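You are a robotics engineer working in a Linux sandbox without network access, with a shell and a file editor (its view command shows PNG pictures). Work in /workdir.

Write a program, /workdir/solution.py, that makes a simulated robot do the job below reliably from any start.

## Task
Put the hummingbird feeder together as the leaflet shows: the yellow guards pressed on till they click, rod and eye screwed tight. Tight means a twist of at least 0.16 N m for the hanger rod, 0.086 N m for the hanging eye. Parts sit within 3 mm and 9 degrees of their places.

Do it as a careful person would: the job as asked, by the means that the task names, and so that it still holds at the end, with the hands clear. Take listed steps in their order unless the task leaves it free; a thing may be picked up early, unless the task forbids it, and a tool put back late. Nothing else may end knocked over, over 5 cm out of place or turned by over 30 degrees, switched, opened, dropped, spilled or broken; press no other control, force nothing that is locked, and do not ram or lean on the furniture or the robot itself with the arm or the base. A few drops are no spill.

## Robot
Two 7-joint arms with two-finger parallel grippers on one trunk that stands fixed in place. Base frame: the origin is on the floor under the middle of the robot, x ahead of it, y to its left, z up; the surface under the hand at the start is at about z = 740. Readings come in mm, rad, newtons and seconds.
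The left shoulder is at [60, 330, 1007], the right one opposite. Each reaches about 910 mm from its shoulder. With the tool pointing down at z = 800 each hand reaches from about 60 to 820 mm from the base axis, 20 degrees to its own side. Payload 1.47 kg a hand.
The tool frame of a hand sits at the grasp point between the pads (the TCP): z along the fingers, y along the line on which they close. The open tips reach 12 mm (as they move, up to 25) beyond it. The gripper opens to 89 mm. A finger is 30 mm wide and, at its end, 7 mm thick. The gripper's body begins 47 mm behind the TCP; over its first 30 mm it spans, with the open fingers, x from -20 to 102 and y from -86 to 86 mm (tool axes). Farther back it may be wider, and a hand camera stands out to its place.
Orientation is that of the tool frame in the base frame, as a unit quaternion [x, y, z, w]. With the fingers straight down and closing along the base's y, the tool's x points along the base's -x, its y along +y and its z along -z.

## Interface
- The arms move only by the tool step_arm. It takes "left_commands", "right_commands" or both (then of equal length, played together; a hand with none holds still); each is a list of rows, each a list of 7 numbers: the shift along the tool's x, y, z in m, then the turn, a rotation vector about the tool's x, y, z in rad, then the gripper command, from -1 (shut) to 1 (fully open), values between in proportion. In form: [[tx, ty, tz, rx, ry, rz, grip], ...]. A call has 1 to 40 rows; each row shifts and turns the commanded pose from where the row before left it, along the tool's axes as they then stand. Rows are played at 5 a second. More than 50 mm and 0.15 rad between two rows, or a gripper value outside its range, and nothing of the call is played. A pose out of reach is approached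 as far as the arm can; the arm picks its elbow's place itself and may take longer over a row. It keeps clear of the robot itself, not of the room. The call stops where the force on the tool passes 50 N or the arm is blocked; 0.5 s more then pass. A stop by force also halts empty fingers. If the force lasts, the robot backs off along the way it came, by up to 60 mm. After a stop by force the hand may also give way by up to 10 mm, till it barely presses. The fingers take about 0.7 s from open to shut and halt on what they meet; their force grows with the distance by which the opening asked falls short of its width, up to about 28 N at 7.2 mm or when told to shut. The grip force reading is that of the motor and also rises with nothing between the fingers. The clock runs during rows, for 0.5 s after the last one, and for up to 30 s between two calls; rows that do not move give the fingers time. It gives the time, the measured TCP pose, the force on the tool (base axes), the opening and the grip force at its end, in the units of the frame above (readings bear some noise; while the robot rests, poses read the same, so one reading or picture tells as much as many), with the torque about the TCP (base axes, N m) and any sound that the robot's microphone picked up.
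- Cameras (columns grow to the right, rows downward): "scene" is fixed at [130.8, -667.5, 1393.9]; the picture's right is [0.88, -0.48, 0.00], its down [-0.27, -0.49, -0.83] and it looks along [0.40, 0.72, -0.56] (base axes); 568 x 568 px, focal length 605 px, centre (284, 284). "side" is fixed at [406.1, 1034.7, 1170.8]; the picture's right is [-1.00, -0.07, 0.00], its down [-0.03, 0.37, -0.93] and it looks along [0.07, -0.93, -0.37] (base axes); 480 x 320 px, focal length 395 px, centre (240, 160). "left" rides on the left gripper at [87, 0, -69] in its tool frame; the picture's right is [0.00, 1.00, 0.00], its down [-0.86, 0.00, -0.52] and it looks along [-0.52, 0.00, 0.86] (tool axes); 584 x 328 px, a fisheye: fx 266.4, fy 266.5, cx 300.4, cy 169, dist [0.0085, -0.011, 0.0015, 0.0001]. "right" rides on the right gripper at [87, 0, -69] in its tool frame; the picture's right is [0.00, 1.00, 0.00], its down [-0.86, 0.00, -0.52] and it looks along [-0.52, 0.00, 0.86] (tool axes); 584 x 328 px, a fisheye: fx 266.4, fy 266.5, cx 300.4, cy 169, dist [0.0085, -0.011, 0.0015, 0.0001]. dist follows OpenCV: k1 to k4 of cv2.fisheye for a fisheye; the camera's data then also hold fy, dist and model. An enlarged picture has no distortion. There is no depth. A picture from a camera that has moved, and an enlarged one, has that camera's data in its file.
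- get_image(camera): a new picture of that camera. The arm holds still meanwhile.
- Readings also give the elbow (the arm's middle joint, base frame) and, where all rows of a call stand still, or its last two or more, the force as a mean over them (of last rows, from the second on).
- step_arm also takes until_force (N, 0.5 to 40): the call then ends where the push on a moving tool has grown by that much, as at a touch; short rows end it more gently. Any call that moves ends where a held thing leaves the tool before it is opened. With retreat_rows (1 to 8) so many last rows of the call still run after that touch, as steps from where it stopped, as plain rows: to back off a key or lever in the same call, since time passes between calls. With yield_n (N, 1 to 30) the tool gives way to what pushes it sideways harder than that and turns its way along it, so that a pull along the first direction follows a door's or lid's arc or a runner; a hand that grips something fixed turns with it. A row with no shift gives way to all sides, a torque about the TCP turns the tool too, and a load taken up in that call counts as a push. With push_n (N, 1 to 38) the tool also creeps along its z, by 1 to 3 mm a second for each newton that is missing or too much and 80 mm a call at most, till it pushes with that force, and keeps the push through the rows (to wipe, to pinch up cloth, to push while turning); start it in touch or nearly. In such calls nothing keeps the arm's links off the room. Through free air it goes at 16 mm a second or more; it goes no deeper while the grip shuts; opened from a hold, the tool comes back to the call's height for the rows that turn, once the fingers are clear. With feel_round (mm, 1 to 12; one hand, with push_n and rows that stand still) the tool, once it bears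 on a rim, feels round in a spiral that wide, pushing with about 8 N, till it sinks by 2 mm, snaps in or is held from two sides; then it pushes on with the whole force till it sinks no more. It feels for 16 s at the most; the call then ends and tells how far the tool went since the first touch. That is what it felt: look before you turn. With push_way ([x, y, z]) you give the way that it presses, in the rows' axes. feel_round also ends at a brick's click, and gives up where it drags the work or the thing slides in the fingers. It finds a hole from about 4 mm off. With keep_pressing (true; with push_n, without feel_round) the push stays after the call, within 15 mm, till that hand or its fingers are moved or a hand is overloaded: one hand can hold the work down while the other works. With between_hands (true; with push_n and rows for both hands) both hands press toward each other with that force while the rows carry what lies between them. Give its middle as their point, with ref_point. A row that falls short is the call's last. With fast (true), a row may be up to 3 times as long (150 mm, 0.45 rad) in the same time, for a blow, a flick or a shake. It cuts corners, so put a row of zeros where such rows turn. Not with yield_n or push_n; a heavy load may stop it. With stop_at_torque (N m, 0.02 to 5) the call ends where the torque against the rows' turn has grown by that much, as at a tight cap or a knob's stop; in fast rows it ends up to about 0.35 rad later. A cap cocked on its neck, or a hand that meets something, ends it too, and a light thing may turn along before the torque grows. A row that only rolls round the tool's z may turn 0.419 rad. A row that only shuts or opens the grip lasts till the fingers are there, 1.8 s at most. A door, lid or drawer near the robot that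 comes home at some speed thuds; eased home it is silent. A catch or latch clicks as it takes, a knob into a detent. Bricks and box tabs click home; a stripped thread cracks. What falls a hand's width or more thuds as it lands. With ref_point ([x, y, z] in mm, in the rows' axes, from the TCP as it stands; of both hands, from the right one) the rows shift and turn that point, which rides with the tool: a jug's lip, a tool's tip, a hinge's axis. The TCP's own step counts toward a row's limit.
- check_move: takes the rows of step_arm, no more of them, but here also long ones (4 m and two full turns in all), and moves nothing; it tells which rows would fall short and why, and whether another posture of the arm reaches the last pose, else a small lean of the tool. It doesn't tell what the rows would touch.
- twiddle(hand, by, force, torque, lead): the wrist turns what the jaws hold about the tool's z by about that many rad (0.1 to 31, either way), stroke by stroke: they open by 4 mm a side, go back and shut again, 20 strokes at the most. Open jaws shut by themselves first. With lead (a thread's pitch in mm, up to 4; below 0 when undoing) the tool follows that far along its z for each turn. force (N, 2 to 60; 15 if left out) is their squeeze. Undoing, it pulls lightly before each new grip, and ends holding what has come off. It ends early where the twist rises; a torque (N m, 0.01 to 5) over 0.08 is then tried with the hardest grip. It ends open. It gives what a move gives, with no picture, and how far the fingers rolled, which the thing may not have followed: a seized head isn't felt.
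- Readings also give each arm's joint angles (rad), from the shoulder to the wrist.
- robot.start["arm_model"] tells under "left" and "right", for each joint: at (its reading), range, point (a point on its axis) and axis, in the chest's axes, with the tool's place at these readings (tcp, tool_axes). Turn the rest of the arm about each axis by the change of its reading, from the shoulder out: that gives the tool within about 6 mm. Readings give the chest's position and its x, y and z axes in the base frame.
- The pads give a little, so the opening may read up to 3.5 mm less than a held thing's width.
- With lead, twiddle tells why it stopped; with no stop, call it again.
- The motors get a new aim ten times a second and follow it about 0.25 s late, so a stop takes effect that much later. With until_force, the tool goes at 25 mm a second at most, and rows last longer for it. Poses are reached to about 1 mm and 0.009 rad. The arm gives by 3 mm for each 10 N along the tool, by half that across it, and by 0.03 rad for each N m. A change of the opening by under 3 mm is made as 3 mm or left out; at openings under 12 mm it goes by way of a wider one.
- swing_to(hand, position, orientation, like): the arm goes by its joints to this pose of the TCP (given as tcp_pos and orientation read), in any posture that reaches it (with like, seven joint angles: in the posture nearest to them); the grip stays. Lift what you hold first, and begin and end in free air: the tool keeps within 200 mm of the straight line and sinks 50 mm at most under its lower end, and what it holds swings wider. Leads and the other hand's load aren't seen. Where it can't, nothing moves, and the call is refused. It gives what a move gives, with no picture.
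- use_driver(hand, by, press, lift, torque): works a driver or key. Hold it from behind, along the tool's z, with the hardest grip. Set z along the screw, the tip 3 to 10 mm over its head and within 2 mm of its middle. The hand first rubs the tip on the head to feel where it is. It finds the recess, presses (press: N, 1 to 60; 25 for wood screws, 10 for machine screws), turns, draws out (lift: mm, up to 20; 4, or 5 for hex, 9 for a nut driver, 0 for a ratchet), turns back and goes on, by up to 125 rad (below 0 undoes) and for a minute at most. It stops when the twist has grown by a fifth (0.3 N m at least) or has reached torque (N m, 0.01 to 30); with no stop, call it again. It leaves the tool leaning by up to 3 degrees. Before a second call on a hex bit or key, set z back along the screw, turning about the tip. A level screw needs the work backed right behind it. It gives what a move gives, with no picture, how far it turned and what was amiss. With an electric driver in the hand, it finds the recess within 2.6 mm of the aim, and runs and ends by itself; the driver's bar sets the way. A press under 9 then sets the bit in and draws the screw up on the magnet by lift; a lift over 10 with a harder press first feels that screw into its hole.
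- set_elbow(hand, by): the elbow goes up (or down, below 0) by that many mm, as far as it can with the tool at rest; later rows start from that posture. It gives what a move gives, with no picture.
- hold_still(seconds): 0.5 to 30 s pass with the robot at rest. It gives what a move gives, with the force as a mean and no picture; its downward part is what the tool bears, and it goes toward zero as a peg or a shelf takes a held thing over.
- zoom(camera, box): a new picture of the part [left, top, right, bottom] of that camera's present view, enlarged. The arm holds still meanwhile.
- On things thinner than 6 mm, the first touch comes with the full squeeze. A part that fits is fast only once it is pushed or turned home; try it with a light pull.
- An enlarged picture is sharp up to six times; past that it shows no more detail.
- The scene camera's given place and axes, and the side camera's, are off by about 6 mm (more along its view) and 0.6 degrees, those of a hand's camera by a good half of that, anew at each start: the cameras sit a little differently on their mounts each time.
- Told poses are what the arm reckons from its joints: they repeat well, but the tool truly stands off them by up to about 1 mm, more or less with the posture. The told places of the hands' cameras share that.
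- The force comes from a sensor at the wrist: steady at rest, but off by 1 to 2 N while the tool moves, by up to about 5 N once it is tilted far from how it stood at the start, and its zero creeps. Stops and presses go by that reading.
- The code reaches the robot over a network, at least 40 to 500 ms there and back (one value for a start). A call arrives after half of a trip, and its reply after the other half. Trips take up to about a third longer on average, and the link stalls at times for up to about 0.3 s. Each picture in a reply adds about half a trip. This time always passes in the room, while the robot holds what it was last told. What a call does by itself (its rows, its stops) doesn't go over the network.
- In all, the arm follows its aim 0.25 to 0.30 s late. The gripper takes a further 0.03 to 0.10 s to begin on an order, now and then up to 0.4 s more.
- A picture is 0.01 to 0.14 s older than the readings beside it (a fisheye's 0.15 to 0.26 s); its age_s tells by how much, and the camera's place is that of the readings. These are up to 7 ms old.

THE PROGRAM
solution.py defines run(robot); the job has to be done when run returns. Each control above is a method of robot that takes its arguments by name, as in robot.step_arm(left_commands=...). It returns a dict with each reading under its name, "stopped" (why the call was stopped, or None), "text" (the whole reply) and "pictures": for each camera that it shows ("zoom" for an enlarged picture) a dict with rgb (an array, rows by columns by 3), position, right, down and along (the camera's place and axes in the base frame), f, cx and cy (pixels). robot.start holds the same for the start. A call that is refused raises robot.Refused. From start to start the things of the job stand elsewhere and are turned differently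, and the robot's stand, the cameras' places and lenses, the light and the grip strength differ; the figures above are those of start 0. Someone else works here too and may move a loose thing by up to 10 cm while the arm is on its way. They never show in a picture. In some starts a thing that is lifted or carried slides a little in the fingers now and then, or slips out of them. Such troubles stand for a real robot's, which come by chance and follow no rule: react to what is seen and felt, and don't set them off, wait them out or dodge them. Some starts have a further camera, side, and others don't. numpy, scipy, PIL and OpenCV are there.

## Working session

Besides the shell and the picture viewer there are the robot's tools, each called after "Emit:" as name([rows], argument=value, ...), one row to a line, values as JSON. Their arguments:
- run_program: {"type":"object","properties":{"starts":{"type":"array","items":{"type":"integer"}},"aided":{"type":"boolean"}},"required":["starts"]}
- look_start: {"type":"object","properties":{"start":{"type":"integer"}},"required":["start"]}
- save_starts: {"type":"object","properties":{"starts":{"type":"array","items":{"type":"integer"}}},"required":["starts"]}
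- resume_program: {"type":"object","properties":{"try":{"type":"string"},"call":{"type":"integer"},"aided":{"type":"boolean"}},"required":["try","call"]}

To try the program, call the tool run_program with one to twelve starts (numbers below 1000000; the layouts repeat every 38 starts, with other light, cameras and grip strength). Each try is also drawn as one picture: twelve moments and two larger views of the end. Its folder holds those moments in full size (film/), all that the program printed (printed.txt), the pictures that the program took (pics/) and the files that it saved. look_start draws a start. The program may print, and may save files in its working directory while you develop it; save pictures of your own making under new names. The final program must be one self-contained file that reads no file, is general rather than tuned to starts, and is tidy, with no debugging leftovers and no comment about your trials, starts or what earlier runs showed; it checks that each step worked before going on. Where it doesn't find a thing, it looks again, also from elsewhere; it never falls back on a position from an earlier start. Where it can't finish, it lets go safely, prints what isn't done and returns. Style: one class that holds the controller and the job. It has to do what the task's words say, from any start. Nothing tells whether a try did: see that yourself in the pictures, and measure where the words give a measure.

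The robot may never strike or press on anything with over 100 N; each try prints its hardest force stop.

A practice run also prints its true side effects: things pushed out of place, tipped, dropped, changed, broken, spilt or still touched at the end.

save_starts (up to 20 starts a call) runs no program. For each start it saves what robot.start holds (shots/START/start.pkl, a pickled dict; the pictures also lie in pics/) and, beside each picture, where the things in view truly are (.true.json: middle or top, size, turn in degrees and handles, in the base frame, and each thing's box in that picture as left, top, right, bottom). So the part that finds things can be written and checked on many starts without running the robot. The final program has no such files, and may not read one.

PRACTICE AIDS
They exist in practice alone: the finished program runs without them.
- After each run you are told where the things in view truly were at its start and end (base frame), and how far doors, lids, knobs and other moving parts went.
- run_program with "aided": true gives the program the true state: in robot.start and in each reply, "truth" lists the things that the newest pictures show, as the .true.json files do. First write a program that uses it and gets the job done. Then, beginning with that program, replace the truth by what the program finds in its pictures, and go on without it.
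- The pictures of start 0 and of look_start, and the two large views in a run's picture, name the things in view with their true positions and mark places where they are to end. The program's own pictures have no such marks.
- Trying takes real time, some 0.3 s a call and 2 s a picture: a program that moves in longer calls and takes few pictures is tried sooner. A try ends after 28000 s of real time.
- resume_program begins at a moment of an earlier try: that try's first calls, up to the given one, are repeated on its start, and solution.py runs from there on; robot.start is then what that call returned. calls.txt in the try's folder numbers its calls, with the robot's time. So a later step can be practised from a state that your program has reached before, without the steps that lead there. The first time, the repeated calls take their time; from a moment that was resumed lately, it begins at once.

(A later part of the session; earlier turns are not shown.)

```bash
cd /workdir; ls; wc -l src/*.py exp.py e1.py
```

```text
base.py
build.py
e1.py
exp.py
lib.py
mR.pkl
mR2.pkl
m_left.pkl
m_right.pkl
mont.py
pics
runs
shapefit.py
shots
solution.py
src
start0
t1.py
t2.py
t3.py
truths.py
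v
    7 src/00_head.py
  144 src/10_geom.py
   35 src/15_parts.py
  155 src/20_cam.py
   85 exp.py
   36 e1.py
  462 total
```

```bash
cd /workdir; cat src/00_head.py src/10_geom.py src/15_parts.py src/20_cam.py
```

```text
"""Puts the hummingbird feeder together as its leaflet shows."""
import itertools
from types import SimpleNamespace as Record

import cv2
import numpy as np
from scipy.spatial.transform import Rotation
# ---------------------------------------------------------------- geometry

UP = np.array([0.0, 0.0, 1.0])


def turn(axis, degrees):
    return Rotation.from_euler(axis, degrees, degrees=True).as_matrix()


def frame(place=(0, 0, 0), axes=None):
    T = np.eye(4)
    T[:3, 3] = place
    if axes is not None:
        T[:3, :3] = axes
    return T


def carry(T, points):
    return np.asarray(points, float) @ T[:3, :3].T + T[:3, 3]


def unit(v):
    v = np.asarray(v, float)
    return v / (np.linalg.norm(v, axis=-1, keepdims=True) + 1e-12)


def wrap(degrees, period=360.0):
    return (degrees + period / 2) % period - period / 2


def bearing(v):
    return float(np.degrees(np.arctan2(v[1], v[0])))


def heading(degrees):
    return turn('z', degrees)[:, 0]


def apart(a, b):
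    return float(np.hypot(a[0] - b[0], a[1] - b[1]))


def lean(T):
    """Angle in degrees between a frame's z axis and the vertical."""
    return float(np.degrees(np.arccos(np.clip(T[2, 2], -1, 1))))


def nudge(T, step):
    """A frame shifted by step[:3] and turned about its own origin by the rotation vector step[3:]."""
    return frame(T[:3, 3] + step[:3], Rotation.from_rotvec(step[3:]).as_matrix() @ T[:3, :3])


# ---------------------------------------------------------------- solids

def lathe(profile, bore=0.0, T=None, rims=None, petals=0.0):
    """A solid of revolution: (radius, height) pairs going up. rims lists those that are sharp; with
    petals, its outline is six arcs whose middles lie that far from the axis."""
    profile = np.array(profile, float)
    return Record(profile=profile, bore=bore, T=np.eye(4) if T is None else T, petals=petals,
                  rims=range(len(profile)) if rims is None else rims)


def scalloped(radius, petals, angle):
    off = (angle + np.pi / 6) % (np.pi / 3) - np.pi / 6
    return petals * np.cos(off) + np.sqrt(np.maximum((radius - petals) ** 2 - (petals * np.sin(off)) ** 2, 0))


def block(low, high, T=None):
    return Record(profile=None, low=np.array(low, float), high=np.array(high, float),
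                  T=np.eye(4) if T is None else T)


def placed(solids, T):
    return [Record(**{**vars(solid), 'T': T @ solid.T}) for solid in solids]


def inside(solids, points):
    hit = np.zeros(points.shape[:-1], bool)
    for solid in solids:
        q = (points - solid.T[:3, 3]) @ solid.T[:3, :3]
        if solid.profile is None:
            hit |= np.all((q > solid.low) & (q < solid.high), axis=-1)
        else:
            r = np.hypot(q[..., 0], q[..., 1])
            outer = np.interp(q[..., 2], solid.profile[:, 1], solid.profile[:, 0], left=-1, right=-1)
            if solid.petals:
                outer = (outer > 0) * scalloped(outer, solid.petals, np.arctan2(q[..., 1], q[..., 0]))
            hit |= (r < outer) & (r >= solid.bore)
    return hit


def solid_edges(solid, eye, gap):
    """Sharp edges and outlines of one solid seen from eye (its own frame): points, tangents, and a
    point just off each edge that lies in a neighbouring solid if the edge is only a seam."""
    out = []
    if solid.profile is None:
        for a, b, c in ((0, 1, 2), (1, 2, 0), (2, 0, 1)):
            n = max(2, int((solid.high[a] - solid.low[a]) / gap))
            for sb, sc in itertools.product((-1, 1), repeat=2):
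                p = np.zeros((n, 3))
                p[:, a] = np.linspace(solid.low[a] + 0.7, solid.high[a] - 0.7, n)
                p[:, b] = solid.high[b] if sb > 0 else solid.low[b]
                p[:, c] = solid.high[c] if sc > 0 else solid.low[c]
                off = 0.3 * (sb * np.eye(3)[b] - sc * np.eye(3)[c])
                out.append((p, np.tile(np.eye(3)[a], (n, 1)), p + off, p - off))
        return out
    profile = solid.profile
    rims = [(*profile[i], 1) for i in solid.rims if profile[i, 0] > 0]
    if solid.bore:
        rims += [(solid.bore, profile[0, 1], -1), (solid.bore, profile[-1, 1], -1)]
    for r, z, side in rims:
        a = np.linspace(0, 2 * np.pi, int(np.clip(2 * np.pi * r / gap, 12, 120)), endpoint=False)
        radial = np.stack([np.cos(a), np.sin(a), 0 * a], 1)
        p = radial * (scalloped(r, solid.petals, a)[:, None] if solid.petals and side > 0 else r) + UP * z
        beside = p + 0.3 * side * radial + UP * (-0.1 if z == profile[-1, 1] else 0.1)
        out.append((p, unit(np.roll(p, -1, axis=0) - np.roll(p, 1, axis=0)), beside, beside))
    for (r0, z0), (r1, z1) in zip(profile[:-1], profile[1:]):
        if z1 - z0 < 1.5 or solid.petals:
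            continue
        cosine = (r0 + (r1 - r0) / (z1 - z0) * (eye[2] - z0)) / (np.hypot(eye[0], eye[1]) + 1e-9)
        if abs(cosine) >= 1:
            continue
        u = np.linspace(0, 1, max(2, int((z1 - z0) / gap)) + 2)[1:-1, None]
        for a in np.arctan2(eye[1], eye[0]) + np.array([-1, 1]) * np.arccos(cosine):
            radial = np.array([np.cos(a), np.sin(a), 0])
            low, high = radial * r0 + UP * z0, radial * r1 + UP * z1
            p = low + u * (high - low)
            out.append((p, np.tile(unit(high - low), (len(p), 1)), p + 0.3 * radial, p + 0.3 * radial))
    return out


def visible_edges(solids, eye, gap, screens=()):
    """Points and tangents of the edges that show from eye; screens are further solids in the way."""
    pieces = []
    for solid in solids:
        for p, t, a, b in solid_edges(solid, (eye - solid.T[:3, 3]) @ solid.T[:3, :3], gap):
            pieces.append(np.hstack([carry(solid.T, p), t @ solid.T[:3, :3].T,
                                     carry(solid.T, a), carry(solid.T, b)]))
    p, t, a, b = np.split(np.vstack(pieces), 4, axis=1)
    keep = ~(inside(solids, a) | inside(solids, b))
    p, t = p[keep], t[keep]
    rays = p[:, None] + unit(eye - p)[:, None] * np.geomspace(0.5, 110, 44)[None, :, None]
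    keep = ~inside(list(solids) + list(screens), rays).any(axis=1)
    return p[keep], t[keep]
# ---------------------------------------------------------------- the parts
# Each part's frame lies in the middle of its underside, z up its hole; a perch's arm runs along x.

PORT_RADIUS, POST_RADIUS = 47.0, 78.0       # of the cover's round and square pegs
PLATE, HUB_TOP, PORT_TOP, POST_TOP = 3.0, 19.5, 23.5, 18.0
RIM, STUD_TOP = 35.0, 68.0
COLLAR_TOP, ROD_TOP = 96.0, 129.0


def cover_solids():
    solids = [lathe([(92, 0), (92, PLATE)]), lathe([(14, PLATE), (14, HUB_TOP)], bore=4.5)]
    for k in range(4):
        T = frame(axes=turn('z', 90 * k))
        solids += [lathe([(3.9, PLATE), (3.9, PORT_TOP - 2), (3.25, PORT_TOP)], rims=[2],
                         T=T @ frame([PORT_RADIUS, 0, 0])),
                   block([POST_RADIUS - 2.75, -2.75, PLATE], [POST_RADIUS + 2.75, 2.75, POST_TOP], T)]
    return solids


SHAPES = {
    'basin': [lathe([(82, RIM - 0.3), (82, RIM)], bore=80.3, rims=[1]), lathe([(9, 3), (7, RIM)]),
              lathe([(3.9, RIM), (3.9, STUD_TOP - 1.6), (2.85, STUD_TOP)], rims=[2])],
    'cover': cover_solids(),
    'flower': [lathe([(18, 0.4), (18, 7.4), (16.1, 9.4)], bore=4.45, petals=8)],
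    'guard': [lathe([(8.47, 0), (8.47, 11.5), (5.95, 14)]), lathe([(1.7, 14.1), (1.7, 14.11)], rims=[1])],
    'perch': [block([-7.15, -7.15, 0], [7.15, 7.15, 14.4]), block([-3.25, -3.25, 14.5], [3.25, 3.25, 14.51]),
              block([6, -2.7, 0], [30.5, 2.7, 4.2]),
              lathe([(1, -22), (2.45, -20), (2.45, 20), (1, 22)], rims=[], T=frame([31.3, 0, 2.45], turn('x', 90)))],
    'rod': [lathe([(11.8, 0), (11.8, 20), (4.4, 25), (4.4, COLLAR_TOP - 2.5)], rims=[0, 1, 2]),
            lathe([(8.9, COLLAR_TOP - 2.5), (8.9, COLLAR_TOP)]),
            lathe([(2.95, COLLAR_TOP), (2.95, ROD_TOP - 1.2), (2, ROD_TOP)], rims=[2])],
    'moat': [lathe([(25, 0), (25, 24)], bore=22.4), lathe([(6.55, 0), (6.55, 24)], bore=3.45, rims=[1]),
             lathe([(23, 0.1), (23, 2.5)], rims=[])],
    'eye': [lathe([(10.75, 0), (10.75, 16), (4.5, 20)], rims=[0, 1]), lathe([(3.15, -0.11), (3.15, -0.1)], rims=[0])],
}
# ---------------------------------------------------------------- pictures

def make_view(picture, mount=None):
    """A picture with its camera; mount is the camera's true frame within its told one."""
    axes = np.array([picture['right'], picture['down'], picture['along']], float).T
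    told = frame(picture['position'], Rotation.from_matrix(axes).as_matrix())
    return Record(rgb=np.asarray(picture['rgb']), told=told, T=told if mount is None else told @ mount,
                  f=picture['f'], centre=np.array([picture['cx'], picture['cy']], float) - 0.5,
                  dist=picture.get('dist'), tone=None, screens=[])


def project(view, points, T=None):
    T = view.T if T is None else T
    q = (np.asarray(points, float) - T[:3, 3]) @ T[:3, :3]
    if view.dist is None:
        return view.centre + view.f * q[..., :2] / np.maximum(q[..., 2:], 1e-3)
    r = np.linalg.norm(q[..., :2], axis=-1, keepdims=True) + 1e-9
    a = np.arctan2(r, q[..., 2:])
    return view.centre + view.f * a * np.polyval([*view.dist[::-1], 1], a * a) * q[..., :2] / r


def sight(view, pixels):
    """Unit rays through pixels, in the base frame."""
    q = (np.asarray(pixels, float) - view.centre) / view.f
    r = np.linalg.norm(q, axis=-1, keepdims=True) + 1e-9
    a = np.arctan(r) if view.dist is None else r / np.polyval([*view.dist[::-1], 1], r * r)
    return np.concatenate([np.sin(a) * q / r, np.cos(a)], axis=-1) @ view.T[:3, :3].T


def on_level(view, pixels, z):
    ray = sight(view, pixels)
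    return view.T[:3, 3] + ray * (z - view.T[2, 3]) / np.minimum(ray[..., 2:], -1e-3)


def in_picture(view, pixels, border=2):
    height, width = view.rgb.shape[:2]
    return np.all((pixels >= border) & (pixels <= np.array([width, height]) - 1 - border), axis=-1)


def sample(image, pixels):
    flat = np.asarray(pixels, np.float32).reshape(-1, 2)
    rows = -(-len(flat) // 1000)
    grid = np.resize(flat, (rows, 1000, 2))
    out = cv2.remap(image, grid, None, cv2.INTER_LINEAR, borderMode=cv2.BORDER_REPLICATE)
    return out.reshape(rows * 1000, -1)[:len(flat)].reshape(*np.shape(pixels)[:-1], -1)


def tone(view):
    """The picture as smoothed log colour, in which a change of hue counts for more than a shadow."""
    if view.tone is None:
        logs = np.log(cv2.GaussianBlur(view.rgb.astype(np.float32), (0, 0), 1.0) + 25)
        grey = logs.mean(axis=2, keepdims=True)
        view.tone = 2 * logs - 1.3 * grey
    return view.tone


def edge_normals(view, points, tangents):
    pixels = project(view, points)
    along = unit(project(view, points + 0.1 * tangents) - pixels)
    return pixels, np.stack([-along[:, 1], along[:, 0]], 1)


def nearest_edges(view, pixels, normals, span):
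    """Along each normal, the offset in pixels of the best edge within span, and its strength."""
    offsets = np.arange(-int(span) - 2, int(span) + 3)
    line = sample(tone(view), pixels[:, None] + normals[:, None] * offsets[None, :, None])
    slope = np.linalg.norm(line[:, 2:] - line[:, :-2], axis=2)
    before, here, after = slope[:, :-2], slope[:, 1:-1], slope[:, 2:]
    offsets = offsets[2:-2]
    merit = ((here >= before) & (here > after)) * np.sqrt(here) * np.exp(-(offsets / span) ** 2 * 1.5)
    best = merit.argmax(axis=1)
    before, here, after, merit = (a[np.arange(len(best)), best] for a in (before, here, after, merit))
    fraction = np.clip(0.5 * (before - after) / np.minimum(before - 2 * here + after, -1e-9), -0.5, 0.5)
    return offsets[best] + fraction, here * (merit > 0) * in_picture(view, pixels, span)


def edge_fit(views, place, guess, spread, spans=(1.6, 1.0, 0.6, 0.4), gap=1.2):
    """Refines the parameters guess so that a model's edges fall on those in the pictures.
    place(parameters, view) gives the solids, their frame and the camera's frame; spread is how far
    each parameter may be off; spans are the search widths in mm. Gives the parameters and the
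    share of the edges that were met."""
    x, spread = np.array(guess, float), np.array(spread, float)
    steps = np.diag(spread * 1e-3)
    share = 0.0
    for stage, span in enumerate(spans):
        if stage in (0, len(spans) - 2):
            models = []
            for view in views:
                solids, T, camera = place(x, view)
                back = np.linalg.inv(T)
                models.append(visible_edges(solids, carry(back, camera[:3, 3]), gap, placed(view.screens, back)))
        for _ in range(3):
            rows, misses, weights, met = [], [], [], []
            for view, (points, tangents) in zip(views, models):
                if len(points) < 8:
                    continue
                _, T, camera = place(x, view)
                seen = Record(**{**vars(view), 'T': camera, 'tone': tone(view)})
                pixels, normals = edge_normals(seen, carry(T, points), tangents @ T[:3, :3].T)
                scale = view.f / np.linalg.norm(carry(T, points).mean(axis=0) - camera[:3, 3])
                width = max(2.0, span * scale)
                offset, strength = nearest_edges(seen, pixels, normals, width)
                moved = [place(x + step, view) for step in steps]
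                rows.append(np.stack([((project(view, carry(M, points), C) - pixels) * normals).sum(axis=1)
                                      for _, M, C in moved], 1) / (1e-3 * scale))
                misses.append(offset / scale)
                weights.append(np.clip(strength / 0.15, 0, 1) ** 2 / (1 + (offset / (0.4 * width)) ** 2) ** 2)
                met.append(((np.abs(offset) < max(1.0, 0.3 * scale)) & (strength > 0.035))[in_picture(view, pixels)])
            if not rows:
                return x, 0.0
            J, miss, weight = np.vstack(rows), np.concatenate(misses), np.concatenate(weights)
            x = x + spread * np.linalg.solve(J.T @ (J * weight[:, None]) + np.eye(len(x)),
                                             J.T @ (miss * weight) - (x - guess) / spread)
            met = np.concatenate(met)
            share = float(met.sum() / max(len(met), 8))
    return x, share


def edge_field(view, shrink):
    """Edge direction (as a doubled angle) times a saturating strength, in a shrunken picture."""
    small = cv2.resize(tone(view), None, fx=shrink, fy=shrink, interpolation=cv2.INTER_AREA)
    gx, gy = (cv2.Sobel(small, cv2.CV_32F, dx, 1 - dx) / 4 for dx in (1, 0))
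    field = np.dstack([(gx * gx - gy * gy).sum(axis=2), 2 * (gx * gy).sum(axis=2)])
    field /= (gx * gx + gy * gy).sum(axis=2, keepdims=True) + 0.07 ** 2
    return cv2.GaussianBlur(field, (0, 0), 0.8)


def edge_search(view, solids, frames, span, grain=0.45, normal=UP, gap=1.5):
    """Slides the model's edges over the picture, by up to span mm from each of the frames and across
    normal. Gives (score, frame) for each, the best first."""
    scale = view.f / np.linalg.norm(frames[0][:3, 3] - view.T[:3, 3])
    shrink = min(1.0, 1 / (scale * grain))
    reach = int(np.ceil(span * scale * shrink))
    field = cv2.copyMakeBorder(edge_field(view, shrink), *[reach] * 4, cv2.BORDER_CONSTANT)
    found = []
    for T in frames:
        back = np.linalg.inv(T)
        points, tangents = visible_edges(solids, carry(back, view.T[:3, 3]), gap, placed(view.screens, back))
        points = carry(T, points)
        pixels, normals = edge_normals(view, points, tangents @ T[:3, :3].T)
        seen = in_picture(view, pixels, 2 / shrink)
        if seen.sum() < 12:
            found.append((0.0, T))
            continue
        cells = np.round((pixels[seen] + 0.5) * shrink - 0.5).astype(int)
        (nx, ny), low, high = normals[seen].T, cells.min(axis=0), cells.max(axis=0)
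        stencil = np.zeros((*(high - low + 1)[::-1], 2), np.float32)
        np.add.at(stencil, tuple((cells - low).T[::-1]), np.stack([nx * nx - ny * ny, 2 * nx * ny], 1))
        window = field[low[1]:high[1] + 2 * reach + 1, low[0]:high[0] + 2 * reach + 1]
        _, score, _, where = cv2.minMaxLoc(cv2.matchTemplate(window, stencil, cv2.TM_CCORR))
        middle = points[seen].mean(axis=0)
        ray = sight(view, project(view, middle) + (np.array(where) - reach) / shrink)
        shift = view.T[:3, 3] + ray * ((middle - view.T[:3, 3]) @ normal) / (ray @ normal) - middle
        found.append((score / (seen.sum() + 8), frame(T[:3, 3] + shift, T[:3, :3])))
    return sorted(found, key=lambda pair: -pair[0])
```

```bash
cd /workdir; cat exp.py e1.py build.py lib.py truths.py mont.py; ls runs; ls runs/007_start0 runs/007_start0/pics | head -120
```

```text
import time,pickle,os
LOG=open('log.txt','w')
def log(*a): print(*a,file=LOG,flush=True)
np.set_printoptions(precision=2,suppress=True,linewidth=220)
DOWN=np.diag([-1.,1.,-1.])
SH={'left':np.array([60,330,1007.]),'right':np.array([60,-330,1007.])}
CAM=frame([87.,0,-69],np.array([[0,1,0],[-.8558,0,-.5172],[-.5172,0,.8558]]).T)
def tool(yaw,pitch=0.): return turn('z',yaw)@DOWN@turn('y',pitch)
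def tip(w): return np.sqrt(55**2-(w/2-9)**2)-29.9
def draw(view,solids,T,gap=1,col=(0,255,255),im=None):
    if im is None: im=view.rgb[:,:,::-1].copy()
    back=np.linalg.inv(T); p,t=visible_edges(solids,carry(back,view.T[:3,3]),gap,placed(view.screens,back))
    for u in project(view,carry(T,p)):
        if np.all(np.abs(u)<5000): cv2.circle(im,(int(round(u[0]*16)),int(round(u[1]*16))),14,col,-1,cv2.LINE_AA,4)
    return im
class X:
    def __init__(s,robot):
        s.r=robot; s.last=robot.start; s.n=0; s.views=[]
        if 'left_tcp_pos' not in s.last: s.last=robot.hold_still(seconds=.5)
        s.mount={h:pickle.load(open(f'/workdir/m_{h}.pkl','rb')) for h in SH}
        s.grip={h:s.last[h+'_gripper_width']/44.4-1 for h in SH}; s.grip={h:float(np.clip(g,-1,1)) for h,g in s.grip.items()}; s.aim={h:s.pose(h) for h in SH}
    def pose(s,h): return frame(s.last[h+'_tcp_pos'],Rotation.from_quat(s.last[h+'_orientation']).as_matrix())
    def note(s,h,what):
        L=s.last; extra=[x for x in L['text'].split('\n') if not x.startswith(('left_','right_','chest','time','left joints','right joints'))]
        log(s.r._n,what,h,'t',L['time_s'],L[h+'_tcp_pos'],'F',L.get(h+'_mean force',L[h+'_contact_force']),'M',L[h+'_moment'],'w',L[h+'_gripper_width'],L[h+'_gripper_force'],*extra)
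    def step(s,h,rows,what='',**k):
        s.last=s.r.step_arm(**{h+'_commands':[[float(x) for x in r] for r in rows]},**k); s.note(h,what+str(k or '')); return s.last
    def split(s,h,T):
        sw=Rotation.align_vectors([T[:3,2]],[-UP])[0]; yaw=bearing((sw.inv().as_matrix()@T[:3,:3]@DOWN)[:,0])
        return sw.as_rotvec(),wrap(yaw-bearing(T[:3,3]-SH[h])-180)
    def go(s,h,p,R=None,step=45.,rest=0,**k):
        A=s.aim[h]; B=frame(p,A[:3,:3] if R is None else R)
        (t0,f0),(t1,f1)=s.split(h,A),s.split(h,B); q=np.degrees(s.last[h+'_joint angles'][6])*(1 if h=='left' else -1); f0=q+wrap(f0-q)
        if R is None: f1=f0+wrap(f1-f0)
        y0=f0+bearing(A[:3,3]-SH[h])+180; y1=f1+bearing(B[:3,3]-SH[h])+180
        n=max(1,int(np.ceil(max(np.linalg.norm(B[:3,3]-A[:3,3])/step,(abs(np.radians(y1-y0))+np.linalg.norm(t1-t0))/.145))))
        rows=[];P=A
        for u in np.arange(1,n+1)/n:
            Q=frame(A[:3,3]+u*(B[:3,3]-A[:3,3]),Rotation.from_rotvec(t0+u*(t1-t0)).as_matrix()@tool(y0+u*(y1-y0))); D=np.linalg.inv(P)@Q; P=Q
            rows.append([*D[:3,3]/1000,*Rotation.from_matrix(D[:3,:3]).as_rotvec(),s.grip[h]])
        rows+=[[0]*6+[s.grip[h]]]*rest
        for i in range(0,len(rows),40): L=s.step(h,rows[i:i+40],'go',**k)
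        M=s.pose(h)
        if L['stopped']:
            d=unit(B[:3,3]-A[:3,3]); B=frame(A[:3,3]+d*((M[:3,3]-A[:3,3])@d),B[:3,:3])
        s.aim[h]=B
        if (np.linalg.norm(M[:3,3]-B[:3,3])>2.5 and abs(L[h+"_contact_force"][2])<4) or 'push_n' in k: log('  resync',M[:3,3]-B[:3,3]); s.aim[h]=M
        return L
    def by(s,h,d,**k): return s.go(h,s.aim[h][:3,3]+d,**k)
    def jaws(s,h,w,rest=0):
        s.grip[h]=float(np.clip(w/44.4-1,-1,1)); return s.step(h,[[0]*6+[s.grip[h]]]*(1+rest),'jaws')
    def still(s,h,t=.5): s.last=s.r.hold_still(seconds=t); s.note(h,'still')
    def see(s,h,P,r):
        if h in SH:
            v=Record(T=s.pose(h)@CAM@s.mount[h],f=266.4,centre=np.array([300.4,169]),dist=[0,0,0,0]); W,H=584,328
        else: v=make_view(s.start0[h]); H,W=v.rgb.shape[:2]
        uv=project(v,P); k=v.f*r/np.linalg.norm(P-v.T[:3,3])
        L=s.r.zoom(camera=h,box=[float(x) for x in (max(0,uv[0]-k),max(0,uv[1]-k),min(W,uv[0]+k),min(H,uv[1]+k))])
        v=make_view(L['pictures']['zoom'],s.mount.get(h)); v.n=s.r._n; v.truth=L.get('truth')
        if h in SH:
            w=s.last[h+'_gripper_width']; t=tip(w); v.tool=v.told@np.linalg.inv(CAM)
            v.screens=placed([block([-16.5,w/2-.5,-30],[16.5,w/2+16,t+1.5]),block([-16.5,-w/2-16,-30],[16.5,-w/2+.5,t+1.5])],s.pose(h))
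        s.views.append(v); return v
    def truth(s,v,name):
        for t in v.truth or []:
            if name in t['name'] or t['centre'][2]>772: log('    truth',t['name'],t['centre'],t['yaw'],t['tilt'],t['foot_top_z'])
    def fit(s,v,kind,T,yaws=(0,),span=6,spread=(2,2,.4,1e-5,1e-5,.1),solids=None):
        S=solids or SHAPES[kind]
        sc,T=edge_search(v,S,[T@frame(axes=turn('z',a)) for a in yaws],span)[0]
        x,sh=edge_fit([v],lambda x,w:(S,nudge(T,x),w.T),[0]*6,spread)
        T=nudge(T,x); log('  fit',v.n,kind,T[:3,3],'yaw %.1f lean %.1f score %.2f share %.2f'%(bearing(T[:,0]),lean(T),sc,sh))
        cv2.imwrite(f'fit{v.n:03d}_{kind}.png',draw(v,S,T)); return T
    def pick(s,h,kind,P,yaw,width,tipz,yaws=(0,),r=35,hover=90,lift=60):
        P=np.array(P,float)
        s.go(h,[*s.aim[h][:2,3],max(s.aim[h][2,3],P[2]+hover+60)]); s.go(h,P+[0,0,hover+60],tool(yaw)); s.jaws(h,min(88,width+20)); s.go(h,P+[0,0,hover],rest=3)
        T=s.fit(s.see(h,P+[0,0,8],r),kind,frame(P),yaws)
        if kind in('flower','perch'):
            a=bearing(T[:,0]); yaw+=wrap(a-yaw,60 if kind=='flower' else 180)
        s.go(h,T[:3,3]+[0,0,tipz+tip(width)+12],tool(yaw)); s.by(h,[0,0,-12],step=6,rest=1); s.jaws(h,0); G=np.linalg.inv(s.pose(h))@T; log('  G0',G[:3,3])
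        s.by(h,[0,0,lift],step=25,rest=3)
        T=s.pose(h)@G; T=s.fit(s.see(h,T[:3,3]+[0,0,8],min(r,60)),kind,T,span=3,spread=(2,2,.5,.03,.03,.05))
        G=np.linalg.inv(s.pose(h))@T; log('  G',G[:3,3]); return G
    def over(s,h,G,T,dz,**k):
        Q=frame(T[:3,3]+[0,0,dz],T[:3,:3])@np.linalg.inv(G); return s.go(h,Q[:3,3],Q[:3,:3],**k)
    def where(s,h,G,T): log('  rel',(s.pose(h)@G)[:3,3]-T[:3,3])
def run(robot):
    x=X(robot); h='left'; x.start0=robot.start['pictures']
    x.go('right',[330,-400,1000],tool(-170))
    G=x.pick(h,'basin',[615,76,746],150,15,22,r=100,hover=150,lift=15)
    B=frame([600,30,746],(x.pose(h)@G)[:3,:3]); x.over(h,G,B,12,step=20); x.over(h,G,B,-3,step=1.5,until_force=3); x.where(h,G,B); x.jaws(h,36); x.by(h,[0,0,100],rest=3)
    B=x.fit(x.see(h,B[:3,3]+[0,0,35],95),'basin',frame(B[:3,3]))
    G=x.pick(h,'cover',[636,305,746],159,28,5,yaws=np.arange(155,164,1.5),r=100,hover=120,lift=110)
    C=frame(B[:3,3]+[0,0,RIM],turn('z',45+90)); x.over(h,G,C,70,step=30); x.over(h,G,C,37,step=15,rest=1); x.where(h,G,C)
    x.over(h,G,C,22,step=1.5,until_force=3); x.where(h,G,C); x.over(h,G,C,-3,step=2,until_force=4); x.where(h,G,C); x.jaws(h,44); x.by(h,[0,0,80],rest=3)
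    v=x.see(h,C[:3,3],100); C=x.fit(v,'cover',C,yaws=(-3,-1.5,0,1.5,3)); x.truth(v,'cover')
    # flower
    G=x.pick(h,'flower',[520,-67,746],190,34,1.5,yaws=range(0,60,10))
    a=bearing(C[:,0])+90; P=C[:3,3]+PORT_RADIUS*heading(a)+[0,0,PLATE]; yaw=bearing(-x.pose(h)[:,0]); 
    F=frame(P,turn('z',a-yaw)@(x.pose(h)@G)[:3,:3]); x.by(h,[0,0,50]); x.over(h,G,F,70,rest=3)
    C=x.fit(x.see(h,C[:3,3]+[0,0,10],85),'cover',C,span=2); F[:3,3]=C[:3,3]+PORT_RADIUS*heading(bearing(C[:,0])+90)+[0,0,PLATE]
    x.over(h,G,F,24,step=15,rest=1); x.where(h,G,F); x.over(h,G,F,-3,step=1.5,until_force=3); x.where(h,G,F); x.jaws(h,44); x.by(h,[0,0,60],rest=3)
    v=x.see(h,F[:3,3]+[0,0,5],30); x.fit(v,'flower',F,span=2); x.truth(v,'flower')
    # guard
    G=x.pick(h,'guard',[435,10,746],150,17,3,r=20); x.go('right',[360,-150,830],tool(-90),rest=2)
    x.go(h,[400,20,900],tool(180),rest=3); x.see('right',(x.pose(h)@G)[:3,3],110)
    x.go('right',[330,-400,1000],tool(-170))
    yaw=bearing(-x.pose(h)[:,0]); U=frame(F[:3,3]+[0,0,9.4],turn('z',a-yaw)@(x.pose(h)@G)[:3,:3]); x.over(h,G,U,70,rest=3)
    C=x.fit(x.see(h,C[:3,3]+[0,0,10],85),'cover',C,span=2); U[:3,3]=C[:3,3]+PORT_RADIUS*heading(bearing(C[:,0])+90)+[0,0,PLATE+9.4]
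    x.over(h,G,U,15,step=15,rest=1); x.where(h,G,U); x.over(h,G,U,-3,step=1,until_force=3); x.where(h,G,U)
    for i in range(9):
        L=x.by(h,[0,0,-1.2],rest=2); x.aim[h]=x.aim[h]; x.where(h,G,U)
        if abs(L[h+'_contact_force'][2])>34: break
    x.jaws(h,30); x.by(h,[0,0,60],rest=3); v=x.see(h,U[:3,3]+[0,0,5],30); x.fit(v,'guard',U,span=2,spread=(1,1,3,1e-5,1e-5,1e-5)); x.truth(v,'guard')
    # perch
    G=x.pick(h,'perch',[470,160,746],228,14.5,3,yaws=(-135,-132,-129),r=45)
    Q=frame(C[:3,3]+POST_RADIUS*heading(a)+[0,0,PLATE],turn('z',a)); x.by(h,[0,0,50]); x.over(h,G,Q,70,rest=3)
    C=x.fit(x.see(h,C[:3,3]+40*heading(a)+[0,0,10],70),'cover',C,span=2); a=bearing(C[:,0])+90; Q=frame(C[:3,3]+POST_RADIUS*heading(a)+[0,0,PLATE],turn('z',a))
    x.over(h,G,Q,19,step=15,rest=1); x.where(h,G,Q); x.over(h,G,Q,-2,step=1,until_force=2); x.where(h,G,Q)
    for i in range(4): x.by(h,[0,0,-.8],rest=2); x.where(h,G,Q)
    v=x.see(h,Q[:3,3]+[0,0,5],45); x.truth(v,'perch'); x.see('scene',C[:3,3],130)
    pickle.dump(dict(B=B,C=C,G=G,Q=Q),open('state.pkl','wb'))
import glob,sys
src='\n\n'.join(open(f).read().rstrip('\n')+'\n' for f in sorted(glob.glob('/workdir/src/*.py')))
for f in sys.argv[1:]: src+='\n\n'+open(f).read()
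open('/workdir/solution.py','w').write(src)
import glob,pickle
for f in sorted(glob.glob('/workdir/src/*.py')): exec(compile(open(f).read(),f,'exec'))
def draw(view,solids,T,gap=.8,col=(0,255,255),im=None,scale=1):
    if im is None: im=cv2.resize(view.rgb[:,:,::-1].copy(),None,fx=scale,fy=scale,interpolation=cv2.INTER_CUBIC)
    back=np.linalg.inv(T)
    p,t=visible_edges(solids,carry(back,view.T[:3,3]),gap,placed(view.screens,back))
    for u in project(view,carry(T,p)):
        u=(u+.5)*scale-.5
        if np.all(np.abs(u)<5000): cv2.circle(im,(int(round(u[0]*16)),int(round(u[1]*16))),14,col,-1,cv2.LINE_AA,4)
    return im
from mont import mont
import json,glob,pickle
def truth(s):
    out={}
    for f in sorted(glob.glob(f'shots/{s}/pics/*.true.json')):
        for t in json.load(open(f))['things']:
            out[(t['name'],tuple(t['centre']))]=t
    return list(out.values())
if __name__=='__main__':
    for s in range(38):
        T=truth(s)
        st=pickle.load(open(f'shots/{s}/start.pkl','rb'))
        print(s,len(T),list(st['pictures']),st['left_tcp_pos'],st['right_tcp_pos'])
        for n in sorted(set(t['name'] for t in T)):
            print('   ',n,[t['size'] for t in T if t['name']==n][0],[t['foot_top_z'] for t in T if t['name']==n][0],[(int(t['centre'][0]),int(t['centre'][1]),int(t['yaw']),t['tilt']) for t in T if t['name']==n])
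import sys,cv2,numpy as np
def mont(files,out,cols=3,w=None,labels=None):
    ims=[cv2.imread(f) if isinstance(f,str) else f for f in files]
    if w: ims=[cv2.resize(i,(w,int(i.shape[0]*w/i.shape[1])),interpolation=cv2.INTER_CUBIC if w>i.shape[1] else cv2.INTER_AREA) for i in ims]
    H=max(i.shape[0] for i in ims);W=max(i.shape[1] for i in ims)
    rows=(len(ims)+cols-1)//cols
    M=np.zeros((rows*H,cols*W,3),np.uint8)
    for k,i in enumerate(ims):
        i=i.copy()
        l=labels[k] if labels else (files[k].split('/')[-1][:-4] if isinstance(files[k],str) else str(k))
        cv2.putText(i,l,(3,12),0,0.4,(0,255,255),1)
        M[k//cols*H:k//cols*H+i.shape[0],k%cols*W:k%cols*W+i.shape[1]]=i
    cv2.imwrite(out,M)
if __name__=='__main__':
    mont(sys.argv[4:],sys.argv[1],int(sys.argv[2]),int(sys.argv[3]))
003_start0
004_start0
005_start0
006_start0
007_start0
runs/007_start0:
calls.txt
film
film.png
fit007_basin.png
fit012_basin.png
fit017_basin.png
fit022_cover.png
fit027_cover.png
fit034_cover.png
fit039_flower.png
fit044_flower.png
fit047_cover.png
fit052_flower.png
fit057_guard.png
fit062_guard.png
fit068_cover.png
fit082_guard.png
fit087_perch.png
fit092_perch.png
fit095_cover.png
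log.txt
pics
printed.txt
solution.py
state.pkl

runs/007_start0/pics:
000_left.json
000_left.png
000_right.json
000_right.png
000_scene.json
000_scene.png
000_side.json
000_side.png
008_zoom.json
008_zoom.png
014_zoom.json
014_zoom.png
020_zoom.json
020_zoom.png
026_zoom.json
026_zoom.png
032_zoom.json
032_zoom.png
041_zoom.json
041_zoom.png
047_zoom.json
047_zoom.png
053_zoom.json
053_zoom.png
057_zoom.json
057_zoom.png
063_zoom.json
063_zoom.png
069_zoom.json
069_zoom.png
075_zoom.json
075_zoom.png
079_zoom.json
079_zoom.png
083_zoom.json
083_zoom.png
100_zoom.json
100_zoom.png
106_zoom.json
106_zoom.png
111_zoom.json
111_zoom.png
115_zoom.json
115_zoom.png
123_zoom.json
123_zoom.png
124_zoom.json
124_zoom.png
```

```bash
cd /workdir; cat runs/007_start0/log.txt | cut -c1-260 | tail -90; python3 mont.py v/a.png 3 520 runs/007_start0/pics/079_zoom.png runs/007_start0/pics/100_zoom.png runs/007_start0/pics/123_zoom.png runs/007_start0/pics/124_zoom.png runs/007_start0/pics/075_zoom.png runs/007_start0/pics/083_zoom.png
```

```text
    truth port flower [647.0, -190.0, 751.0] -33.0 0 [746.0, 756.0]
    truth port flower [745.0, 6.0, 751.0] -46.0 0 [746.0, 756.0]
    truth port flower [667.0, -330.0, 751.0] -156.0 0 [746.0, 756.0]
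    truth hanger rod [530.0, -210.0, 810.0] 0.0 0 [746.0, 875.0]
53 go left t 78.5 [567.2, -1.8, 896.4] F [0.0, -0.1, 0.3] M [0.02, -0.01, 0.0] w 43.9 0.1
54 go left t 81.2 [434.4, 10.2, 896.0] F [0.3, 0.0, 0.3] M [0.02, 0.05, 0.0] w 43.9 0.1
55 jaws left t 82.2 [434.6, 10.0, 896.1] F [0.17, 0.17, 0.43] M [-0.02, 0.01, 0.0] w 36.8 0.1
56 go left t 83.8 [434.8, 11.0, 836.3] F [0.12, 0.0, 0.1] M [-0.02, -0.01, 0.0] w 36.8 0.0
  fit 57 guard [436.33   9.55 746.  ] yaw 0.0 lean 0.0 score 0.79 share 0.99
58 go left t 85.1 [437.1, 10.0, 786.3] F [0.2, 0.3, 0.5] M [-0.05, 0.02, -0.01] w 36.8 0.0
59 go left t 86.4 [436.5, 10.3, 774.0] F [-0.1, 0.0, 0.6] M [0.01, -0.02, 0.01] w 36.8 0.1
60 jaws left t 87.4 [436.5, 10.3, 774.1] F [-0.15, 0.19, 0.69] M [0.0, -0.02, 0.01] w 16.8 27.6
  G0 [ 0.21  0.68 28.1 ]
61 go left t 89.3 [436.2, 9.8, 834.4] F [-0.17, 0.23, 0.43] M [-0.01, -0.02, 0.0] w 16.8 27.9
  fit 62 guard [437.07   9.56 806.28] yaw 0.0 lean 0.4 score 0.60 share 0.98
  G [ 0.86 -0.28 28.12]
63 go right t 92.5 [358.9, -150.4, 829.5] F [0.18, 0.31, -0.3] M [0.02, -0.02, 0.0] w 88.8 0.1
64 go left t 94.6 [400.5, 20.4, 899.9] F [-0.01, 0.48, 0.66] M [-0.04, 0.03, -0.01] w 16.8 27.9
66 go right t 97.6 [329.5, -400.4, 1000.7] F [0.3, -0.1, 0.2] M [0.0, 0.06, -0.01] w 88.8 0.1
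67 go left t 100.1 [567.1, -3.8, 891.6] F [0.46, -0.1, 0.46] M [0.0, 0.02, 0.0] w 16.8 28.3
  fit 68 cover [601.27  30.22 781.04] yaw 135.0 lean 0.0 score 0.65 share 0.72
69 go left t 102.1 [567.3, -3.7, 836.4] F [0.0, 0.3, 0.6] M [-0.04, -0.01, 0.0] w 16.8 27.9
  rel [-0.25 -0.   14.84]
70 go{'until_force': 3} left t 103.7 [567.4, -3.7, 833.6] F [0.0, 0.2, 0.9] M [-0.02, -0.02, 0.0] w 16.8 27.9 stopped in row 5 (left hand): the force on the tool changed by as much as was asked; the commanded pose now lies on the row's line, as far along as th
  rel [-0.15 -0.   12.04]
71 go left t 105.0 [567.5, -3.8, 833.6] F [-0.35, 0.38, 2.69] M [-0.02, -0.02, 0.01] w 16.8 27.9
  rel [-0.05 -0.1  12.04]
72 go left t 106.2 [567.5, -3.8, 833.6] F [-1.08, 0.77, 4.9] M [0.01, 0.0, 0.01] w 16.8 27.9
  rel [-0.05 -0.1  12.04]
73 go left t 107.5 [567.6, -3.9, 833.6] F [-1.8, 1.13, 6.48] M [0.03, 0.02, 0.02] w 16.8 27.6
  rel [ 0.05 -0.2  12.04]
74 go left t 108.7 [568.0, -4.2, 833.7] F [-2.74, 1.6, 9.29] M [0.05, 0.07, 0.03] w 16.8 27.8
  rel [ 0.45 -0.5  12.14]
75 go left t 110.0 [568.1, -4.2, 833.7] F [-2.16, 1.32, 10.47] M [0.03, 0.08, 0.01] w 16.8 28.0
  rel [ 0.57 -0.55 12.14]
76 go left t 111.2 [568.2, -4.3, 833.7] F [-2.77, 1.63, 12.01] M [0.03, 0.1, 0.01] w 16.8 28.2
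  rel [ 0.67 -0.65 12.14]
77 go left t 112.5 [568.4, -4.4, 833.7] F [-3.6, 2.05, 13.63] M [0.06, 0.13, 0.02] w 16.8 27.9
  rel [ 0.87 -0.75 12.14]
78 go left t 113.7 [568.8, -4.4, 833.6] F [-4.39, 2.42, 15.2] M [0.09, 0.13, 0.04] w 16.8 28.1
  rel [ 1.27 -0.75 12.04]
79 go left t 115.0 [568.9, -4.5, 833.5] F [-3.9, 2.15, 17.25] M [0.08, 0.09, 0.02] w 16.8 27.7
  rel [ 1.44 -0.88 11.94]
80 jaws left t 116.8 [568.5, -4.0, 833.5] F [0.06, 0.26, 0.73] M [-0.02, 0.0, 0.0] w 29.6 0.1
81 go left t 118.5 [567.6, -3.5, 883.1] F [-0.09, 0.09, 0.7] M [-0.01, 0.0, -0.01] w 29.6 0.1
  fit 82 guard [567.81  -4.71 793.71] yaw 75.1 lean 0.1 score 0.76 share 0.83
    truth feeder basin [600.0, 31.0, 780.0] 96.0 0 [746.0, 814.0]
    truth feeder cover [601.0, 30.0, 794.0] 135.0 0 [782.0, 806.0]
    truth port flower [568.0, -4.0, 791.0] 16.0 0 [786.0, 796.0]
    truth bee guard [783.0, 145.0, 753.0] 19.0 0 [746.0, 760.0]
    truth bee guard [568.0, -3.0, 805.0] 38.0 0 [798.0, 812.0]
    truth bee guard [654.0, -71.0, 753.0] 92.0 0 [746.0, 760.0]
    truth bee guard [767.0, -188.0, 753.0] 157.0 0 [746.0, 760.0]
    truth hanger rod [530.0, -210.0, 810.0] 0.0 0 [746.0, 875.0]
83 go left t 119.6 [567.1, -3.5, 896.2] F [-0.1, -0.3, 0.3] M [0.06, -0.02, 0.0] w 29.6 0.0
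84 go left t 121.2 [468.8, 160.6, 895.7] F [-0.2, 0.0, 0.0] M [0.02, -0.02, -0.01] w 29.6 0.1
85 jaws left t 122.3 [469.6, 160.2, 896.0] F [0.27, 0.03, 0.37] M [0.0, 0.05, -0.01] w 34.8 0.1
86 go left t 124.1 [469.5, 160.9, 835.9] F [0.22, -0.18, 0.08] M [0.01, 0.01, 0.0] w 34.8 0.0
  fit 87 perch [470.42 160.8  746.  ] yaw -132.2 lean 0.0 score 0.76 share 0.94
88 go left t 125.5 [470.4, 160.5, 785.6] F [-0.3, -0.2, 0.5] M [0.02, -0.04, 0.0] w 34.8 0.0
89 go left t 126.7 [470.2, 160.8, 774.3] F [-0.2, 0.0, 0.9] M [0.0, -0.03, 0.0] w 34.8 0.0
90 jaws left t 128.0 [470.3, 160.8, 774.3] F [-0.23, -0.12, 0.77] M [0.02, -0.02, 0.0] w 15.2 28.4
  G0 [-0.05  0.09 28.3 ]
91 go left t 129.8 [470.0, 161.2, 834.4] F [-0.15, 0.34, 0.56] M [-0.04, -0.01, -0.01] w 15.2 27.5
  fit 92 perch [471.13 161.02 806.06] yaw -132.3 lean 0.7 score 0.59 share 0.89
  G [ 0.5   0.97 28.34]
93 go left t 131.1 [470.1, 161.1, 884.1] F [-0.4, 0.1, 0.8] M [0.01, -0.04, 0.0] w 15.2 28.2
94 go left t 133.4 [544.0, -24.5, 881.6] F [0.11, -0.31, 0.34] M [0.0, -0.02, 0.0] w 15.2 27.6
  fit 95 cover [602.08  29.87 780.97] yaw 135.4 lean 0.0 score 0.61 share 0.73
96 go left t 135.3 [545.8, -25.3, 831.0] F [-0.1, -0.2, 0.5] M [0.03, -0.02, 0.0] w 15.2 28.1
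  rel [-0.45 -0.11 18.69]
97 go{'until_force': 2} left t 138.6 [546.1, -24.9, 821.1] F [0.1, 0.1, 1.2] M [-0.01, 0.02, 0.01] w 15.2 27.7 stopped in row 13 (left hand): the force on the tool changed by as much as was asked; the commanded pose now lies on the row's line, as far along as 
  rel [-0.17  0.34  8.79]
98 go left t 139.8 [546.3, -25.0, 821.0] F [0.01, 0.11, 2.51] M [-0.01, -0.02, 0.0] w 15.2 28.2
  rel [0.11 0.21 8.69]
99 go left t 141.1 [546.3, -25.0, 820.9] F [0.49, -0.2, 3.11] M [-0.01, -0.01, 0.0] w 15.2 28.5
  rel [0.11 0.21 8.59]
100 go left t 142.4 [546.3, -25.0, 820.9] F [-0.73, 0.44, 5.14] M [0.03, 0.0, 0.02] w 15.2 27.6
  rel [0.11 0.21 8.59]
101 go left t 143.6 [546.4, -25.1, 820.8] F [-1.57, 0.94, 6.84] M [0.06, -0.01, 0.04] w 15.2 27.9
  rel [0.21 0.11 8.49]
    truth feeder basin [600.0, 31.0, 780.0] 96.0 0 [746.0, 814.0]
    truth feeder cover [600.0, 30.0, 794.0] 135.0 0 [782.0, 806.0]
    truth port flower [567.0, -4.0, 791.0] 16.0 0 [786.0, 796.0]
    truth feeder perch [467.0, 519.0, 753.0] 20.0 0 [746.0, 761.0]
    truth feeder perch [537.0, -35.0, 800.0] -135.0 0 [793.0, 808.0]
    truth feeder perch [460.0, 349.0, 753.0] -88.0 0 [746.0, 761.0]
    truth feeder perch [598.0, 468.0, 753.0] 142.0 0 [746.0, 761.0]
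    truth bee guard [567.0, -3.0, 805.0] 37.0 0 [798.0, 812.0]
    truth hanger rod [530.0, -210.0, 810.0] 0.0 0 [746.0, 875.0]
```

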